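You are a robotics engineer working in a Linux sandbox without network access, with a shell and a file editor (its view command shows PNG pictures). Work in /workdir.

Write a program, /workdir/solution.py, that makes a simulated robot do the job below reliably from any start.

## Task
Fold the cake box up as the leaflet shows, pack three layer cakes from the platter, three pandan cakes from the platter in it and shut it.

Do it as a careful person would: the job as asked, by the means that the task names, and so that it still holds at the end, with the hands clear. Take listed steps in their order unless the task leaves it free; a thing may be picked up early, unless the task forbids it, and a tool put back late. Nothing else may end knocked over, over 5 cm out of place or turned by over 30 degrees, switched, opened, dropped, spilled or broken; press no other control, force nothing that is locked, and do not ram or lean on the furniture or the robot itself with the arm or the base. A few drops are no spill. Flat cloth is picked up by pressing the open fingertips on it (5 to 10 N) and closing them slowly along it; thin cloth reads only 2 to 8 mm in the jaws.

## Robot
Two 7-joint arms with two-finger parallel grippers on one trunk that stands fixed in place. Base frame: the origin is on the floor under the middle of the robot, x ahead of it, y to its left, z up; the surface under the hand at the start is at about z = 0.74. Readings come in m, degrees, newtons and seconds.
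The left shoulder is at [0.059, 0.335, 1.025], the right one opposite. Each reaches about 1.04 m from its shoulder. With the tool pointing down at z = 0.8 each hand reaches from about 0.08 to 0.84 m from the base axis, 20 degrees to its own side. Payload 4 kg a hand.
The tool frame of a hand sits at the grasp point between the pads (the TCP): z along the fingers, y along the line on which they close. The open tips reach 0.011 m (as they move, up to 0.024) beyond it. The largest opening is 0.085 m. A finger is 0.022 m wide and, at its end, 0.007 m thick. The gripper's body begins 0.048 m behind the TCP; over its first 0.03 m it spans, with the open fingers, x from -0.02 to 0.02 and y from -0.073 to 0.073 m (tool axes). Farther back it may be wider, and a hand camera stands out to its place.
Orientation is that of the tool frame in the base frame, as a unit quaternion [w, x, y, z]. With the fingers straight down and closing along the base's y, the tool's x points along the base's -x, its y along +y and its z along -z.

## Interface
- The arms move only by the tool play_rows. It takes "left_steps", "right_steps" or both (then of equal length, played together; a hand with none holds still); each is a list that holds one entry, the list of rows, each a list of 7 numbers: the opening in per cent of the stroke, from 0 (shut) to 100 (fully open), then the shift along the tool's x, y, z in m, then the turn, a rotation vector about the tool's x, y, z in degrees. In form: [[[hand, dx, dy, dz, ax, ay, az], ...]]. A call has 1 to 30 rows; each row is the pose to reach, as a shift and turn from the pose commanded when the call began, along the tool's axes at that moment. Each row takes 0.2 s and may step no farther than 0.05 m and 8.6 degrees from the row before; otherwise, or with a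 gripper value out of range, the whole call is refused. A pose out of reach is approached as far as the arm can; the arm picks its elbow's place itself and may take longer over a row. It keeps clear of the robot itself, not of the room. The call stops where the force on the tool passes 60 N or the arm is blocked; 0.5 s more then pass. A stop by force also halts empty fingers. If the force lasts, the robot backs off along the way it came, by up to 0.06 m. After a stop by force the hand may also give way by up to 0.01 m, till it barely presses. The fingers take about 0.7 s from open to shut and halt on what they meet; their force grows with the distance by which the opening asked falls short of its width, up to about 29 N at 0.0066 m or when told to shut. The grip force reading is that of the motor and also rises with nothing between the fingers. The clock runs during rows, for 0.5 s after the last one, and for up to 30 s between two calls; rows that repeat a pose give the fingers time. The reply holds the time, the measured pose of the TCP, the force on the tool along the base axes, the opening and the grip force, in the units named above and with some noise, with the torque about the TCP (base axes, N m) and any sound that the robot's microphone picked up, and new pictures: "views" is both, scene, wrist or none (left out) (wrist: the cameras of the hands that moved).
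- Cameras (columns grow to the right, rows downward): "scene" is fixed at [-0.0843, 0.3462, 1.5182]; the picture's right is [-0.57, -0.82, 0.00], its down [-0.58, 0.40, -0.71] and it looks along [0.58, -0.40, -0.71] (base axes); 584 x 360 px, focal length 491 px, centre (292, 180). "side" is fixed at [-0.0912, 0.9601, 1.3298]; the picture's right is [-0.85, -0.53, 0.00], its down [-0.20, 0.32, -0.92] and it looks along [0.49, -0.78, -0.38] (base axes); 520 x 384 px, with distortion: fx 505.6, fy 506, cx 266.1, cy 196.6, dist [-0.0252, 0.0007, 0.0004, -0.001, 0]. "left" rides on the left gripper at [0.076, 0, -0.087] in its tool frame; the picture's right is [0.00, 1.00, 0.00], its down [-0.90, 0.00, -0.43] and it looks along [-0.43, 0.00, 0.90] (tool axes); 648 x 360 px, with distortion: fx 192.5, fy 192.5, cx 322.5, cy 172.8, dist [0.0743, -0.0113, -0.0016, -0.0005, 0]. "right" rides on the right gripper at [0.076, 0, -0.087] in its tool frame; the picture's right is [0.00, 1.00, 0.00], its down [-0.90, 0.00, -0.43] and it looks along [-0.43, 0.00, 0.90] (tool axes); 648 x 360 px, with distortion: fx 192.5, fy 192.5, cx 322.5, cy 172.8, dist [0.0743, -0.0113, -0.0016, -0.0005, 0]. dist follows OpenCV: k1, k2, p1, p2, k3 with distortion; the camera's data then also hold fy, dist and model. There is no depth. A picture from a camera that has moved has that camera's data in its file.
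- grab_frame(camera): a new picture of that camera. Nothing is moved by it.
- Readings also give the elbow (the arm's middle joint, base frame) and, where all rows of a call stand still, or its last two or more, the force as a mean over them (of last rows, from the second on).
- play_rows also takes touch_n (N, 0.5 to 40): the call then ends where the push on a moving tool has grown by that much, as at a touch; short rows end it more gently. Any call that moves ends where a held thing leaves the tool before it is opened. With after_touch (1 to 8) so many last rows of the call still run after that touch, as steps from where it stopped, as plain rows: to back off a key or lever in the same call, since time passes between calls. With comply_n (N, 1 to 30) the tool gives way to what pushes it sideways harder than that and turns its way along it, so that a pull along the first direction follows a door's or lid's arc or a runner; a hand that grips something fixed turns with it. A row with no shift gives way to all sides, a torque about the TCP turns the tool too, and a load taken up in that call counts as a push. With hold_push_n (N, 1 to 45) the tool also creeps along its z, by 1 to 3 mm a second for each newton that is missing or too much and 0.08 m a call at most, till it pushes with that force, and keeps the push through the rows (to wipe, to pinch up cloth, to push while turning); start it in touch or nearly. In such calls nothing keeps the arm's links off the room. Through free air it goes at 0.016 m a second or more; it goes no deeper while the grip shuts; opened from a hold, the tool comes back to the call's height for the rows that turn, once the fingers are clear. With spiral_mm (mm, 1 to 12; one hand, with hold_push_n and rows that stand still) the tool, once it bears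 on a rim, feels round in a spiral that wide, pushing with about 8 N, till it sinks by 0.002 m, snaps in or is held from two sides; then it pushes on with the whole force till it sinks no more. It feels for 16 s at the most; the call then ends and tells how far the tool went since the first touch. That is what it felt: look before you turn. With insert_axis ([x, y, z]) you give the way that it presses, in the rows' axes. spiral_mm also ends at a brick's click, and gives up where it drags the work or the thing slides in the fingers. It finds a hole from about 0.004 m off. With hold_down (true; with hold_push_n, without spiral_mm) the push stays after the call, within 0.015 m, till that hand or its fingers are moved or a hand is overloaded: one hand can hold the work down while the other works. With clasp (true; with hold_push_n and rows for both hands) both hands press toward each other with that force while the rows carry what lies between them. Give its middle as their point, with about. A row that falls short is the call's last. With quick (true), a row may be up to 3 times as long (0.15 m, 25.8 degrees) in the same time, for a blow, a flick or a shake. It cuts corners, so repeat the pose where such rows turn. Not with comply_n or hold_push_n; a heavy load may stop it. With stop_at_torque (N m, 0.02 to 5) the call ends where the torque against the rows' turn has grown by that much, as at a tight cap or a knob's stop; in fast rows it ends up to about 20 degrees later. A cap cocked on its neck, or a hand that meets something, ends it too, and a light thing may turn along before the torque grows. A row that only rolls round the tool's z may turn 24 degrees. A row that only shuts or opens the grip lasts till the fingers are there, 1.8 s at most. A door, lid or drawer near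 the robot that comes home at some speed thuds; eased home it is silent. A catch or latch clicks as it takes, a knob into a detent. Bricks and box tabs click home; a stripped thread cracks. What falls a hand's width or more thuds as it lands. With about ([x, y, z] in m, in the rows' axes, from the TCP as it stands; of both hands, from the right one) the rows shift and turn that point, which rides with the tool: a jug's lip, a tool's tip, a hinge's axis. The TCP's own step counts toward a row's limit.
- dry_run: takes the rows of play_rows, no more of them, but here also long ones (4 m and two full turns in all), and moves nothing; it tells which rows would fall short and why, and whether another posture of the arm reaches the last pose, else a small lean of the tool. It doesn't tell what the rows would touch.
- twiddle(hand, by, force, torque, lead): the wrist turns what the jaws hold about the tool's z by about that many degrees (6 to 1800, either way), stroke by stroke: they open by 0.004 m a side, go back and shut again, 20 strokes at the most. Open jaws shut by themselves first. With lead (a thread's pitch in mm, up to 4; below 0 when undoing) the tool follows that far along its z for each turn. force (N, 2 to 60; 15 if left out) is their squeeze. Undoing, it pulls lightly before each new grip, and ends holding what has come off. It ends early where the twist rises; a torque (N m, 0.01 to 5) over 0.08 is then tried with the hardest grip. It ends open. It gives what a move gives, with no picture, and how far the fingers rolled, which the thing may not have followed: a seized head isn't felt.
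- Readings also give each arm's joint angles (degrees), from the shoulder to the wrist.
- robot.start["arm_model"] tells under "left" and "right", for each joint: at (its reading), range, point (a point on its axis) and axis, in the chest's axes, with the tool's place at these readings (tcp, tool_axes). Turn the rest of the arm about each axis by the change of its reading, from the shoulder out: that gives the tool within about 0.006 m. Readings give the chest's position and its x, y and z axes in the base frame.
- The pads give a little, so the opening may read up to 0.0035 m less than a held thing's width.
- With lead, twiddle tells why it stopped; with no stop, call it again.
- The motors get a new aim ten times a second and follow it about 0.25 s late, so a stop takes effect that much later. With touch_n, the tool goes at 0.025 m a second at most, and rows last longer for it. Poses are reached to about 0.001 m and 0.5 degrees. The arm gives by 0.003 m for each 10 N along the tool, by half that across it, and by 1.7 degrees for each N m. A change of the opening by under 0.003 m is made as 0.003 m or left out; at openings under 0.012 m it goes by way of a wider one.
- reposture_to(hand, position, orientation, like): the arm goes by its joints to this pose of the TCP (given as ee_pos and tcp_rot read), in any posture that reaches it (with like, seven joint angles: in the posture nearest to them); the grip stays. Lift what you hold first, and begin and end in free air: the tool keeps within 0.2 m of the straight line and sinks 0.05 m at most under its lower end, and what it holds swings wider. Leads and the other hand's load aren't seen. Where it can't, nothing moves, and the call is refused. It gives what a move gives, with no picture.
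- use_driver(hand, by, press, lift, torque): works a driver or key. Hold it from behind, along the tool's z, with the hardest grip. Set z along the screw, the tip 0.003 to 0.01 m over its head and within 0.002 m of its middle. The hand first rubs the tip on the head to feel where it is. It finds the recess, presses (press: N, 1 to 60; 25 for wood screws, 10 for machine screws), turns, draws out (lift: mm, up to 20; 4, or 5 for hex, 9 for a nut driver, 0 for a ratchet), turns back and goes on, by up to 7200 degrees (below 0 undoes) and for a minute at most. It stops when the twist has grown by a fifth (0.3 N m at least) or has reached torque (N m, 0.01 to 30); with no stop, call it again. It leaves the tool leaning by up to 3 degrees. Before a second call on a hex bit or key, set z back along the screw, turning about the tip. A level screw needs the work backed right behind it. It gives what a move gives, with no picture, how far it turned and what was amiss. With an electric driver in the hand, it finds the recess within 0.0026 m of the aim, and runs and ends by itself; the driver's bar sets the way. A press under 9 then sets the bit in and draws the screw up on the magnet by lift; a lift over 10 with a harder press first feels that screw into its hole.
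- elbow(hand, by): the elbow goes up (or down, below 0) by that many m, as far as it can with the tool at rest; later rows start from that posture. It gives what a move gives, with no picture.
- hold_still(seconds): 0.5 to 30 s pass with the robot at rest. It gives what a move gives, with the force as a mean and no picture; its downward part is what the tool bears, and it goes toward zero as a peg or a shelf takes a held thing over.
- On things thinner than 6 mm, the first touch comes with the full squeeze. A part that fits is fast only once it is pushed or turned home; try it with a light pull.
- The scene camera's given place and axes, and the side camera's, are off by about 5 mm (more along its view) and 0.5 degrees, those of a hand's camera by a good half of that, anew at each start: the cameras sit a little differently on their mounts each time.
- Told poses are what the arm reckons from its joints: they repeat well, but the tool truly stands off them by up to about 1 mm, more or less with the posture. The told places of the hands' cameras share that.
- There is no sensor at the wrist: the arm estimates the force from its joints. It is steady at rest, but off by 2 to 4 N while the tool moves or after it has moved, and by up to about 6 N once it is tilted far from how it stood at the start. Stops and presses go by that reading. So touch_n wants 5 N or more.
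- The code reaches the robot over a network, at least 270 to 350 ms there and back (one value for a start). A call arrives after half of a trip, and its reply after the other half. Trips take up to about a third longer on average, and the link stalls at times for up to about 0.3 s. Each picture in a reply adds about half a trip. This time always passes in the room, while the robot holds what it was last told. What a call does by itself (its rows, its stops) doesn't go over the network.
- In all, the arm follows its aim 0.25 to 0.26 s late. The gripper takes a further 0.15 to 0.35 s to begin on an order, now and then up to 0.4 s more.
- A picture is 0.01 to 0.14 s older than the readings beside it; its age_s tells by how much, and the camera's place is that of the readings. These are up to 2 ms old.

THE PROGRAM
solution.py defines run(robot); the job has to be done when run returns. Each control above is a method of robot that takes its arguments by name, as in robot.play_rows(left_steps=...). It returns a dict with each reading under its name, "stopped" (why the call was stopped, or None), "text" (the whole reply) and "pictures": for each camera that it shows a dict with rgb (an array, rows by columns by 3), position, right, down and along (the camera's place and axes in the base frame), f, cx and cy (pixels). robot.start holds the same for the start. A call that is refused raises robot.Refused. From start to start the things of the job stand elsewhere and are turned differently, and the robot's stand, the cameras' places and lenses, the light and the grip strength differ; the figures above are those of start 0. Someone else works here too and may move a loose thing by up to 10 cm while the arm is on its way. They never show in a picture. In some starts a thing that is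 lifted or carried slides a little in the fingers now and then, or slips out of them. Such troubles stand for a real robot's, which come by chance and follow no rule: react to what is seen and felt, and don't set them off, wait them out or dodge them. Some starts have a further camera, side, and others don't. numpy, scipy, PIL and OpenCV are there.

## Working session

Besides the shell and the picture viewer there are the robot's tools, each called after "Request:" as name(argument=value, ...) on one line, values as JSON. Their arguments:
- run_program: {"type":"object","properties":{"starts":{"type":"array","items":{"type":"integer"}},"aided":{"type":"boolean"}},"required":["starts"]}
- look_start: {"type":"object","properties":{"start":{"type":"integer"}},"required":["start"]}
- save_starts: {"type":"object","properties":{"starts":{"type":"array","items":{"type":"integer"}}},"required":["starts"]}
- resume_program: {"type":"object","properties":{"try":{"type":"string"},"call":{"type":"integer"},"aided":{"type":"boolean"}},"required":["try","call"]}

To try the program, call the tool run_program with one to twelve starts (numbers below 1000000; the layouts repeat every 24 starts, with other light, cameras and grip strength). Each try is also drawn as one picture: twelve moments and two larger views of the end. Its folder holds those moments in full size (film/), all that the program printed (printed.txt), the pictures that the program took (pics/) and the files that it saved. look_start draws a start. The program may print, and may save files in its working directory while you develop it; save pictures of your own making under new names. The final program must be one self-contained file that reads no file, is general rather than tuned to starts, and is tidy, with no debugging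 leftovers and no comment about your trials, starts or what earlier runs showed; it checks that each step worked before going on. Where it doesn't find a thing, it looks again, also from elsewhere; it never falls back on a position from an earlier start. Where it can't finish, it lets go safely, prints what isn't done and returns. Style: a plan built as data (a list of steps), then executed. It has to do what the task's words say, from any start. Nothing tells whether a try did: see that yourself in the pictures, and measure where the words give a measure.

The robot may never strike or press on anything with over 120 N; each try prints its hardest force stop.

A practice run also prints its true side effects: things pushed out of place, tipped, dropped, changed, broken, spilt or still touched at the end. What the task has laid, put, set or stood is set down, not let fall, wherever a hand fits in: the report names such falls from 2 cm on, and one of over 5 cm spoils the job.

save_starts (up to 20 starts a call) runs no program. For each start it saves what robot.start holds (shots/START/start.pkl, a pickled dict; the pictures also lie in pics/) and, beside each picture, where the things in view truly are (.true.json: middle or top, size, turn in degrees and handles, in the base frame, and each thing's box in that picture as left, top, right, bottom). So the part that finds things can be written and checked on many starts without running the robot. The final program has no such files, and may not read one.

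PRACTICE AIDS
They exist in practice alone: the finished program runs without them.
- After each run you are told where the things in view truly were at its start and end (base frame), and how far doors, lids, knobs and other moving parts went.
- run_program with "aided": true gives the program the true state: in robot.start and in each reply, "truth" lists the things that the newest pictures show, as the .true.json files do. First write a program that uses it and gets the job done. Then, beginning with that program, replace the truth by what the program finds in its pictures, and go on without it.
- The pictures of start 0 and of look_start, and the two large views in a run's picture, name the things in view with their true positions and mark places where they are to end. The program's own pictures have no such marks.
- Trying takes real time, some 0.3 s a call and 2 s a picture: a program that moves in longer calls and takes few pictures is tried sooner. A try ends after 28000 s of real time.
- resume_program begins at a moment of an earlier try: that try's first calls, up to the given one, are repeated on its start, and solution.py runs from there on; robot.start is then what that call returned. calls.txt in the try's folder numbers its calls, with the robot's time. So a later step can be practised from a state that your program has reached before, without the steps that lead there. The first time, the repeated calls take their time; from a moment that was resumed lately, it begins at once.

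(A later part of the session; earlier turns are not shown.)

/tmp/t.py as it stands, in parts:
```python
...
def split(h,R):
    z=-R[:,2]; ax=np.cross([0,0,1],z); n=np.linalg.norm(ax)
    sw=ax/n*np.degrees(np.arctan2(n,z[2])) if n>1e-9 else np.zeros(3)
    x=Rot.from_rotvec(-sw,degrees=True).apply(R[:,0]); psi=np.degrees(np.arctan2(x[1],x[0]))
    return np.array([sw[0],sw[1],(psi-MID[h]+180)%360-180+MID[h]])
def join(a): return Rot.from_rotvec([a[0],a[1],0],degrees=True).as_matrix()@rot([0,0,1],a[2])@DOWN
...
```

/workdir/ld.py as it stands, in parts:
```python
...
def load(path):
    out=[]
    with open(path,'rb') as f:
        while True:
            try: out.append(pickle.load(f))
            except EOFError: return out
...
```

```bash
cd /workdir; python3 - <<'E'
import json,glob,numpy as np
for R in sorted(glob.glob('runs/059_*')):
    C=[l.split() for l in open(R+'/calls.txt') if l[0].isdigit()]; t=np.array([float(c[1]) for c in C]); hs=[i for i,c in enumerate(C) if c[-1]=='hold_still']
    dur=np.array([t[i-1]-t[i-2] for i in hs]).reshape(6,24); print(R,'dur pct',np.percentile(dur,[5,25,50,75,90,97]).round(1))
    for (k,d,v),D in zip(json.load(open(R+'/g.json')),dur):
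        print(f' {k[0]}{d}',' '.join(f"{x:.1f}:{r[4]:.1f}"+('!' if r[5] else '')+('*' if r[2]>6 else '') for x,r in zip(D,v))[:215])
E
head -3 runs/059_start1/calls.txt
```

```text
runs/059_start1 dur pct [1.4 1.4 1.5 1.6 1.7 2.2]
 l1.8 1.5:1.9 1.7:3.5 1.4:1.9 1.4:1.6 1.5:1.8 1.3:1.1 1.7:3.1 1.5:1.5 1.4:0.9 1.4:1.6 1.4:1.5 2.6:0.2! 1.6:0.0 1.6:0.0 1.4:0.2 1.4:0.0 1.5:0.1 1.4:0.1 1.5:0.0 1.5:0.1 1.5:0.1 1.4:0.1 1.5:0.0 1.4:0.0
 l2.4 1.4:1.9 1.5:2.5 1.8:3.4 1.4:1.7 1.6:2.8 1.4:2.4 1.6:2.2 1.9:3.5 1.5:0.7 1.7:1.7 1.4:2.2 1.6:4.0 1.6:3.3 1.7:3.3 1.6:2.4 1.5:2.2 1.7:2.4 1.6:3.3 1.4:1.9 1.4:2.0 1.5:2.7 1.5:3.6 1.5:2.7 1.4:3.2
 l3.0 2.2:4.4 1.7:2.5 1.9:4.0 1.6:3.7 1.4:3.9 1.5:2.4 1.6:4.0 1.6:2.7 2.1:0.1! 1.5:0.9 1.4:0.2 1.4:0.1 1.5:0.1 1.4:0.0 1.5:0.0 1.7:0.1 1.5:0.0 1.4:0.1 1.4:0.1 1.4:0.1 1.7:0.2 1.4:0.1 1.5:0.1 1.7:0.0
 p1.8 1.5:0.7 1.4:2.6 1.7:2.4 1.4:2.2 1.6:2.0 1.5:0.8 1.5:2.0 1.6:2.6 1.4:2.9 1.6:2.5 1.5:0.8 1.7:1.7 1.4:2.0 2.2:1.0! 1.7:2.9 1.6:2.3 2.1:2.0 1.7:2.4 1.9:2.6 1.7:1.9 1.7:2.2 1.6:1.9 1.8:2.4 1.6:1.9
 p2.4 1.5:1.9 1.6:1.4 1.5:2.8 1.5:1.1* 1.4:2.0 1.6:2.4 1.5:0.8 1.5:0.9 1.4:1.4 2.2:2.3 1.4:1.1 1.5:1.3 1.4:2.0 1.4:1.0 1.4:1.3 1.5:2.2 1.8:1.1 1.4:1.4 1.4:1.9 1.5:1.7 1.7:1.1 1.7:2.0 1.5:1.9 1.7:1.2
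 p3.0 1.5:0.4* 1.4:0.3 2.4:0.8 1.4:0.5 1.6:0.2 1.4:0.1 1.4:0.1 1.5:0.1 1.5:0.1 1.6:0.2 1.4:0.1 1.4:0.0 1.5:0.2 1.5:0.1 1.4:0.1 1.7:0.1 1.5:0.0 1.5:0.1 1.5:0.1 1.4:0.0 1.5:0.2 1.4:0.0 1.6:0.1 1.4:0.0
runs/059_start21 dur pct [1.4 1.4 1.5 1.6 1.7 2.2]
 l1.8 1.7:2.5 1.5:1.0 1.6:2.4 1.5:0.9 1.6:1.8 1.7:1.2 1.7:2.3 1.4:1.0 1.5:1.0 1.4:1.1 2.4:0.9! 1.5:0.5 1.5:0.4 1.4:0.1 1.5:0.0 1.7:0.1 1.4:0.0 1.4:0.1 1.5:0.1 1.4:0.0 1.4:0.1 1.5:0.0 1.4:0.2 1.6:0.2
 l2.4 1.4:2.3 1.7:2.2 1.4:2.0 1.7:2.1 1.5:2.4 1.6:1.8 1.7:1.8 1.5:2.1 1.4:1.5 1.4:0.9 2.2:1.2! 1.4:0.6 1.4:0.1 1.4:0.0 1.4:0.1 1.4:1.4 1.4:0.1 1.4:0.0 1.4:0.1 1.5:0.1 1.5:0.1 1.4:0.1 1.4:0.0 1.7:0.0
 l3.0 1.4:1.7 1.6:2.3 1.6:2.6 1.5:1.3 1.5:2.2 1.6:2.6 1.4:1.5 1.4:2.0 1.6:2.1 1.4:1.9 1.4:2.1 1.4:2.0 1.5:1.8 1.4:2.0 1.4:2.9 1.5:2.0 1.5:2.0 1.6:2.6 1.5:1.9 1.6:2.2 1.4:2.7 1.4:1.6 1.6:2.2 1.7:2.2
 p1.8 1.4:2.0 1.4:1.0 1.6:0.9 1.7:1.2 1.4:1.2 1.4:1.6 1.4:1.1 1.8:1.8 1.4:1.1 1.6:1.8 1.8:1.3 1.7:1.8 1.7:1.6 2.3:0.2! 1.6:1.0 1.5:0.3 1.4:1.1 2.1:0.7! 1.6:0.1 1.5:0.5 1.5:0.5 1.4:0.1 1.4:0.6 1.6:0.5
 p2.4 1.4:1.1 1.6:1.1 1.7:0.9 1.5:1.8 2.2:1.1! 1.5:1.6 1.4:1.0 1.4:0.9 1.4:1.2* 1.6:1.6 1.4:1.0 1.4:1.7 2.1:0.9! 1.6:1.2 1.5:1.0 1.4:1.4 1.6:1.4 1.5:1.5 1.5:0.9 1.5:1.3 1.7:1.3 1.4:1.5 1.4:0.8* 1.5:1.4
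 p3.0 2.4:0.9! 1.4:0.5 1.4:1.5 1.4:22.7* 1.7:1.2 1.7:2.0 1.8:1.5 1.4:1.7 1.6:1.5 1.4:2.1 1.5:1.1 1.4:1.1 1.7:1.5 1.6:2.1 1.7:1.7 1.5:1.8 1.6:1.7 2.0:1.8 1.6:1.4 1.9:1.5 1.5:1.0 1.4:1.6 1.6:1.5 1.5:0.5
runs/059_start3 dur pct [1.4 1.4 1.5 1.6 1.7 2.2]
 l1.8 1.4:1.1 1.5:1.6 1.8:2.9 1.5:2.7 1.4:1.5 2.1:2.4 1.5:1.3 1.4:2.8 1.4:1.5 1.5:0.3 1.6:2.4 1.5:0.8 1.6:2.1 1.4:1.3 1.4:1.6 1.4:0.8 1.5:3.1 1.5:2.2 1.6:2.4 1.4:1.0 2.2:0.1! 1.5:0.1 1.4:0.0 1.5:0.1
 l2.4 1.4:1.3 1.8:1.2 1.7:1.8 1.4:1.9 1.4:1.9 1.4:1.5 1.5:1.4 1.4:2.3 2.3:0.0! 1.4:0.1 1.4:0.0 1.4:0.1 1.4:0.0 1.4:0.1 1.5:0.0 1.7:0.1 1.5:0.0 1.4:0.0 1.5:0.0 1.4:0.1 1.6:0.0 1.4:0.0 1.6:0.1 1.4:0.0
 l3.0 1.7:1.9 1.4:2.1 2.2:2.2! 1.6:3.7 1.5:1.4 1.6:2.0 1.4:3.4 1.4:1.9 1.4:2.3 2.3:2.2! 1.5:2.9 1.5:2.8 1.5:2.0 1.6:2.8 2.1:1.9! 1.5:3.4 1.8:3.7 1.5:0.1* 1.5:1.2 1.4:0.0 1.5:0.1 1.4:0.0 1.5:0.0 1.6:0.1
 p1.8 1.4:1.1 1.4:0.3* 1.5:0.2 1.6:0.2 1.4:0.5 1.2:0.3 1.5:0.8 1.5:0.6 1.5:0.1 1.4:0.4 1.4:0.5 1.6:0.6 1.5:0.2 1.4:0.2 1.5:0.2 1.5:0.0 1.4:0.2 1.6:0.1 1.5:0.6 1.6:0.4 1.6:0.4 1.5:0.2 1.6:0.4 1.4:0.4
 p2.4 1.4:1.7 1.4:0.1 1.4:0.7 1.5:0.0 1.4:0.3 1.6:0.3 1.4:0.5 1.5:0.6 1.4:0.7 1.4:0.3 1.4:0.3 1.7:0.2! 1.4:0.2 1.5:0.3 1.6:0.7 1.5:0.0 1.5:0.0 1.6:0.0 1.4:0.1 1.4:0.0 1.4:0.0 1.5:0.1 1.4:0.0 1.5:0.1
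 p3.0 1.5:1.4 1.5:0.3 1.5:1.8 1.5:0.3 2.1:0.1! 1.5:0.2 1.9:0.4 1.6:0.4 1.7:0.4 1.6:0.0 1.5:0.7 1.7:0.2 1.6:0.4 1.4:0.3 1.6:0.4 1.5:0.5 1.6:0.0 1.8:0.6 2.5:0.5! 1.4:0.1 1.6:0.5 1.5:0.4 1.5:0.1 1.5:0.8
runs/059_start4 dur pct [1.4 1.4 1.5 1.7 2.2 2.4]
 l1.8 1.5:0.9 1.4:1.9 1.5:2.1 1.5:2.0 1.4:1.3 1.5:1.3 1.6:2.4 2.5:0.5! 1.4:1.6 1.5:1.3 1.6:1.0 1.5:1.7 1.4:1.3 1.5:0.8 1.5:0.4 1.4:0.0 1.5:0.0 1.4:0.1 1.6:0.0 1.5:0.0 1.5:0.1 1.6:0.1 1.5:0.1 1.5:0.1
 l2.4 1.7:1.6 1.5:1.8 1.6:3.5 1.3:2.7 1.7:3.9 1.6:2.4 1.5:3.0 1.6:2.8 1.7:3.7 1.4:1.7 1.7:1.6 1.4:1.8 1.4:2.9 1.5:3.4 1.4:2.1 1.8:1.6 1.4:1.9 1.4:0.8 1.4:3.5 1.4:1.8 2.3:0.9! 1.6:0.1 1.4:0.0 1.4:0.0
 l3.0 1.5:2.9 1.4:3.0 1.6:3.4 1.5:3.0 1.4:2.7 1.7:3.6 1.7:2.1 1.6:3.0 1.4:3.3 1.7:3.7 1.4:3.6 1.4:3.0 1.4:2.5 1.4:3.8 1.5:3.0 1.6:3.8 1.7:3.2 1.4:2.3 1.5:3.0 1.6:3.6 1.6:2.7 1.7:2.9 1.6:3.5 2.1:0.9!
 p1.8 2.2:1.1! 2.2:0.8! 1.4:1.7 1.4:2.2 2.4:0.9! 1.5:0.5* 2.4:0.3! 2.2:1.3! 1.5:1.1 2.2:1.0! 2.2:1.5! 2.1:1.1! 1.5:0.9 2.3:1.1! 2.3:0.7! 2.4:0.3! 1.5:0.3* 1.4:0.3* 2.4:1.1! 1.4:1.0 2.4:0.9! 1.5:0.5* 2.2:0.6! 1.4:0.9*
 p2.4 1.4:5.1 5.8:2.1 1.5:1.6 1.5:1.1 1.8:0.5 1.6:0.3 1.5:0.1 1.4:0.2 1.6:0.4 1.6:0.8 1.4:0.8 1.5:1.9 1.8:2.0 1.4:1.0 1.4:0.2 1.5:0.4 1.7:0.5 1.5:1.2 1.5:2.1 1.6:1.9 1.7:1.0 1.6:0.0 1.4:0.9 1.4:1.7
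 p3.0 1.7:3.6 1.5:2.9 1.6:3.6 2.5:1.4! 1.4:0.9 1.6:2.5 2.3:1.4! 1.5:1.5 2.2:0.6! 1.6:1.6 2.3:0.2! 1.5:1.0* 1.5:1.6 1.7:2.2 1.4:2.1 1.6:2.1 1.6:2.2 1.6:2.0 2.2:1.4! 1.5:0.8 1.9:0.3* 1.4:0.6* 1.5:0.9 2.1:0.6!
1 2.1 s reposture_to
2 3.7 s reposture_to
3 5.3 s play_rows
```

```bash
cd /workdir; ls; wc -l src/*; cat src/a_base.py
```

```text
e1.py
e_sq.py
fit.py
geo.py
kin.py
lay.py
ld.py
lg.sh
lib0.py
lib1.py
lib1_048.py
mk.sh
mock.py
mock2.py
pics
rect.py
runs
shots
sm.py
solution.py
src
src_056
st.py
st_038.py
st_043.py
st_048.py
start0
v
  303 src/a_base.py
   35 src/b_truth.py
  397 src/c_steps.py
  219 src/d_plan.py
   56 src/z_dev.py
 1010 total
"""Fold the cake box, pack three layer cakes and three pandan cakes into it and shut it.

Poses on the box are given in its own frame, in mm: the origin lies on the table under the middle of
the floor, x points to the right side wall, y to the lid and z up.
"""
import re
from collections import namedtuple
from contextlib import suppress
from functools import partial

import cv2
import numpy as np
from scipy.spatial.transform import Rotation

HANDS = ('left', 'right')
TABLE = 0.74
STROKE = 85.0


class Trouble(Exception):
    """A step could not be carried through."""


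# ---------------------------------------------------------------- geometry

def cos(degrees):
    return np.cos(np.radians(degrees))


def sin(degrees):
    return np.sin(np.radians(degrees))


def wrap(degrees, period=360):
    return (degrees + period / 2) % period - period / 2


def unit(v):
    v = np.asarray(v, float)
    return v / np.linalg.norm(v)


def turn(axis, degrees):
    return Rotation.from_rotvec(unit(axis) * degrees, degrees=True).as_matrix()


def tool_axes(lean, cam):
    """Tool pointing down, its body leaning by (x, y) degrees and its camera on the side cam."""
    z = -unit([*np.tan(np.radians(lean)), 1])
    x = np.array([*cam, 0.0])
    x = unit(x - z * (x @ z))
    return np.stack([x, np.cross(z, x), z], 1)


def tip_reach(width):
    """How far the fingertips reach beyond the TCP (m) at this opening (mm)."""
    return np.sqrt(0.05715 ** 2 - (width / 2000 - 0.0049) ** 2) - 0.0326 + 0.0006 * width / STROKE


Pose = namedtuple('Pose', 'p R width push', defaults=(None,))
Cake = namedtuple('Cake', 'kind at foot')


class Frame:
    """A place and heading on the table."""

    def __init__(self, x, y, yaw):
        self.x, self.y, self.yaw = x, y, yaw
        self.origin = np.array([x, y, TABLE])
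        self.R = turn((0, 0, 1), yaw)

    def point(self, mm):
        return self.origin + np.asarray(mm, float) @ self.R.T / 1000

    def local(self, point):
        return (np.asarray(point) - self.origin) @ self.R * 1000

    def off(self, other):
        """Distance (mm) and turn (degrees) to another frame."""
        return np.linalg.norm(self.origin - other.origin) * 1000, abs(wrap(self.yaw - other.yaw))

    def pose(self, point, lean=(0, 0), cam=(1, 0), width=0, spot=(0, 0), push=None):
        """Pose that puts the spot (tool x, y) of the fingertips on point and pushes there (N)."""
        R = self.R @ tool_axes(lean, cam)
        p = self.point(point) - R @ [spot[0] / 1000, spot[1] / 1000, tip_reach(width)]
        return Pose(p, R, width, None if push is None else self.R @ np.asarray(push, float))

    def poke(self, point, toward, lean, cam, push=None):
        """Pose that puts the corner of the shut fingers that is foremost along toward on point."""
        corners = np.array([(a * u, b * v, w) for u, v, w in ((11, 7, 0), (8, 13.5, -5.5))
                            for a in (1, -1) for b in (1, -1)]) @ tool_axes(lean, cam).T
        reach = corners @ np.asarray(toward, float)
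        corner = corners[reach > reach.max() - 0.3].mean(0)
        return self.pose(np.asarray(point) - corner, lean, cam, push=push)


def raised(pose, mm):
    return Pose(pose.p + [0, 0, mm / 1000], pose.R, pose.width)


# ---------------------------------------------------------------- arms

JOINT_STIFFNESS = np.array([940.0] * 4 + [350.0] * 3)
GREATEST_OFFSET, GREATEST_HOLD_OFFSET = 0.028, 0.034
TWIST_MIDDLE = {'left': -90, 'right': 60}
EASY_POSTURE = {'left': [0, 22, -28, 84, 10, 78, 150], 'right': [-8, 22, -35, 84, 12, 80, 148]}
SHOULDER = {'left': np.array([0.059, 0.335, 1.025]), 'right': np.array([0.059, -0.335, 1.025])}


def stretch(hand, pose):
    """Distance from the shoulder to the wrist; the arm spans 0.26 to 0.72 m."""
    return np.linalg.norm(pose.p - 0.31 * pose.R[:, 2] - SHOULDER[hand])


def within_reach(hand, pose):
    """The pose, drawn toward the shoulder if the arm would be at full stretch."""
    inward = unit((SHOULDER[hand] - pose.p) * (1, 1, 0))
    while stretch(hand, pose) > 0.69:
        pose = pose._replace(p=pose.p + 0.005 * inward)
    return pose


def swing_twist(hand, R):
    """An orientation as its lean and its turn about the vertical, within the wrist's range."""
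    axis = np.cross([0, 0, 1], -R[:, 2])
    size = np.linalg.norm(axis)
    swing = axis / max(size, 1e-9) * np.degrees(np.arctan2(size, -R[2, 2]))
    x = Rotation.from_rotvec(-swing, degrees=True).apply(R[:, 0])
    twist = np.degrees(np.arctan2(x[1], x[0]))
    return np.array([swing[0], swing[1], TWIST_MIDDLE[hand] + wrap(twist - TWIST_MIDDLE[hand])])


def from_swing_twist(a):
    swing = Rotation.from_rotvec([a[0], a[1], 0], degrees=True).as_matrix()
    return swing @ turn((0, 0, 1), a[2]) @ np.diag([1.0, -1, -1])


def hand_balls(pose):
    """Balls (centres, radii) that cover a gripper, its camera and the wrist."""
    half, tip = pose.width / 2, tip_reach(pose.width) * 1000
    balls = [(0, 0, -85, 38), (0, 0, -125, 42), (0, 0, -170, 47), (0, 0, -220, 47), (0, 0, -270, 50),
             (0, 0, -310, 60), (-46, 0, -88, 24), (78, 0, -95, 27)]
    for s in (1, -1):
        balls += [(0, s * (half + 5), tip - 9, 11), (0, s * (half + 5), tip - 27, 11),
                  (0, s * (half + 18), tip - 48, 17), (0, s * (50 + half / 5), -62, 17)]
    balls = np.array(balls) / 1000
    return pose.p + balls[:, :3] @ pose.R.T, balls[:, 3]


def hand_gap(left, right):
    (a, ra), (b, rb) = hand_balls(left), hand_balls(right)
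    return (np.linalg.norm(a[:, None] - b[None], axis=2) - ra[:, None] - rb[None]).min()


class Arms:
    """Moves the hands through poses in the base frame."""

    def __init__(self, robot):
        self.robot = robot
        self.reply = robot.start
        self.model = robot.start['arm_model']
        self.aim = {h: self.measured(h) for h in HANDS}
        self.clicks = 0

    def measured(self, hand):
        w, x, y, z = self.reply[hand + '_tcp_rot']
        return Pose(np.array(self.reply[hand + '_ee_pos'], float), Rotation.from_quat([x, y, z, w]).as_matrix(),
                    min(self.reply[hand + '_width'] * 1000, STROKE))

    def tip(self, hand):
        pose = self.measured(hand)
        return pose.p + pose.R[:, 2] * tip_reach(pose.width)

    def force(self, hand):
        return np.array(self.reply[hand + '_wrist_force'], float)

    def give(self, hand, force, R):
        """Shift and turn by which the arm yields when its fingertips exert this force."""
        model = self.model[hand]
        change = np.radians(np.array(self.reply[hand + '_joint angles']) - model['at'])
        Q, t, points, axes = np.eye(3), np.zeros(3), [], []
        for axis, point, angle in zip(np.array(model['axis']), np.array(model['point']), change):
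            points.append(Q @ point + t)
            axes.append(Q @ axis)
            step = Rotation.from_rotvec(axis * angle).as_matrix()
            t, Q = t + Q @ (point - step @ point), Q @ step
        J = np.vstack([np.cross(axes, Q @ model['tcp'] + t - np.array(points)).T, np.array(axes).T])
        yielded = J @ (J.T @ np.r_[force, np.cross(R[:, 2] * 0.02, force)] / JOINT_STIFFNESS)
        yielded[:3] += R[:, 2] * (R[:, 2] @ force) * 0.0003
        return yielded

    def command(self, hand, pose):
        """The pose to ask for, so that the arm stands at pose while it exerts pose.push."""
        if pose.push is None:
            return pose
        d = self.give(hand, pose.push, pose.R)
        d *= min(1, GREATEST_OFFSET / max(np.linalg.norm(d[:3]), 1e-9))
        return Pose(pose.p + d[:3], Rotation.from_rotvec(d[3:]).as_matrix() @ pose.R, pose.width)

    def path(self, ways, step, spin):
        """Both hands' poses row by row, along their lists of waypoints."""
        at, rows = dict(self.aim), []
        for k in range(max(map(len, ways.values()))):
            to = {h: way[min(k, len(way) - 1)] for h, way in ways.items()}
            ends = {h: (swing_twist(h, at[h].R), swing_twist(h, to[h].R)) for h in to}
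            count = max(max(np.linalg.norm(to[h].p - at[h].p) * 1000 / step,
                            (np.linalg.norm((b - a)[:2]) + abs(b - a)[2]) / spin) for h, (a, b) in ends.items())
            count = max(1, int(np.ceil(count - 1e-6)))
            for s in np.arange(1, count + 1) / count:
                rows.append({**at, **{h: Pose(at[h].p + (to[h].p - at[h].p) * s, from_swing_twist(a + (b - a) * s),
                                              to[h].width) for h, (a, b) in ends.items()}})
            at.update(to)
        return rows

    def rows(self, hand, poses):
        aim = self.aim[hand]
        return [[[float(v) for v in (pose.width / STROKE * 100, *(aim.R.T @ (pose.p - aim.p)),
                                     *Rotation.from_matrix(aim.R.T @ pose.R).as_rotvec(degrees=True))]
                 for pose in poses]]

    def go(self, step=45, spin=8, feel=False, **ways):
        """Move one hand or both through waypoints, by at most step (mm) and spin (degrees) a row.

        With feel, the move is one that should meet nothing, and it ends at a touch.
        """
        ways = {h: [self.command(h, w) for w in (way if isinstance(way, list) else [way])] for h, way in ways.items()}
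        rows = self.path(ways, step, spin)
        if min(hand_gap(**row) for row in rows) < min(0, hand_gap(**self.aim)) - 0.010:
            raise Trouble('the hands would touch')
        while rows:
            count = 1
            while count < min(30, len(rows)) and all(np.trace(self.aim[h].R.T @ rows[count][h].R) > -0.7 for h in ways):
                count += 1
            steps = {h + '_steps': self.rows(h, [row[h] for row in rows[:count]]) for h in ways}
            self.reply = self.robot.play_rows(**steps, **({'touch_n': 12} if feel else {}))
            self.clicks += str(self.reply.get('heard')).count('click')
            self.aim.update(rows[count - 1])
            why = self.reply['stopped']
            if why:
                self.settle(*HANDS)
                if 'left the tool' not in why:
                    raise Trouble(why)
                row = re.search(r'row (\d+)', why)
                rest = rows[(int(row.group(1)) if row else count) - 1:]
                rows, count = self.path({h: [r[h] for r in rest] for h in HANDS}, step, spin), 0
                ways = dict.fromkeys(HANDS)
            rows = rows[count:]
        for h in ways:
            short = re.search(h + r' hand out of reach.*short by ([\d.]+) m', self.reply['text'])
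            if short and float(short.group(1)) > 0.012 or \
                    np.linalg.norm(self.measured(h).p - self.aim[h].p) > GREATEST_OFFSET + 0.008:
                self.settle(h)
                raise Trouble(f'the {h} hand fell short')

    def travel(self, **goals):
        """Go through free air, one hand after the other where they would come close otherwise."""
        routes = [{h: [goal] for h, goal in goals.items()}]
        routes += [{h: [goal if h == first else self.aim[h], goal] for h, goal in goals.items()} for first in goals]
        gaps = [min(min(hand_gap(**row) for row in self.path(route, 45, 8)), 0.02) for route in routes]
        self.go(**routes[int(np.argmax(gaps))])

    def bear(self, hand, force, rise=0, keep=False):
        """Push with force under the robot's own force control, rising by so many mm meanwhile."""
        aim = self.aim[hand]
        shift = self.give(hand, force, aim.R)[:3]
        share = min(1, GREATEST_HOLD_OFFSET / np.linalg.norm(shift))
        force, shift = force * share, shift * share
        poses = [aim] * 7 + [raised(aim, mm) for mm in np.arange(2, rise + 1, 2)]
        self.reply = self.robot.play_rows(**{hand + '_steps': self.rows(hand, poses)}, hold_down=keep,
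                                          hold_push_n=float(force @ unit(shift)),
                                          insert_axis=[float(v) for v in aim.R.T @ unit(shift)])
        self.aim[hand] = aim._replace(p=self.measured(hand).p + shift)
        if self.reply['stopped']:
            self.settle(hand)
            raise Trouble(self.reply['stopped'])

    def settle(self, *hands):
        """Take the poses in which unloaded hands stand as their aims."""
        for hand in hands:
            self.aim[hand] = self.measured(hand)._replace(width=self.aim[hand].width)

    def astray(self, hand):
        aim, pose = self.aim[hand], self.measured(hand)
        return np.linalg.norm(pose.p - aim.p) > 0.0025 or np.trace(aim.R.T @ pose.R) < 1 + 2 * cos(0.9)

    def grip(self, hand):
        return self.reply[hand + '_gripper_force']

    def unwind(self, hand, pose):
        """Go to a pose in free air, in the posture from which the arm reaches all of the work."""
        x, y, z, w = Rotation.from_matrix(pose.R).as_quat()
        try:
            self.reply = self.robot.reposture_to(hand=hand, position=[float(v) for v in pose.p],
                                                 orientation=[float(v) for v in (w, x, y, z)], like=EASY_POSTURE[hand])
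        except self.robot.Refused as refusal:
            raise Trouble(str(refusal))
        self.aim[hand] = self.measured(hand)

    def tidy_elbows(self):
        """Raise an elbow that has swung out toward the room."""
        for hand in HANDS:
            if abs(self.reply[hand + '_elbow'][1]) > 0.5 and self.reply[hand + '_elbow'][2] < 1.36:
                self.reply = self.robot.elbow(hand=hand, by=0.3)
```

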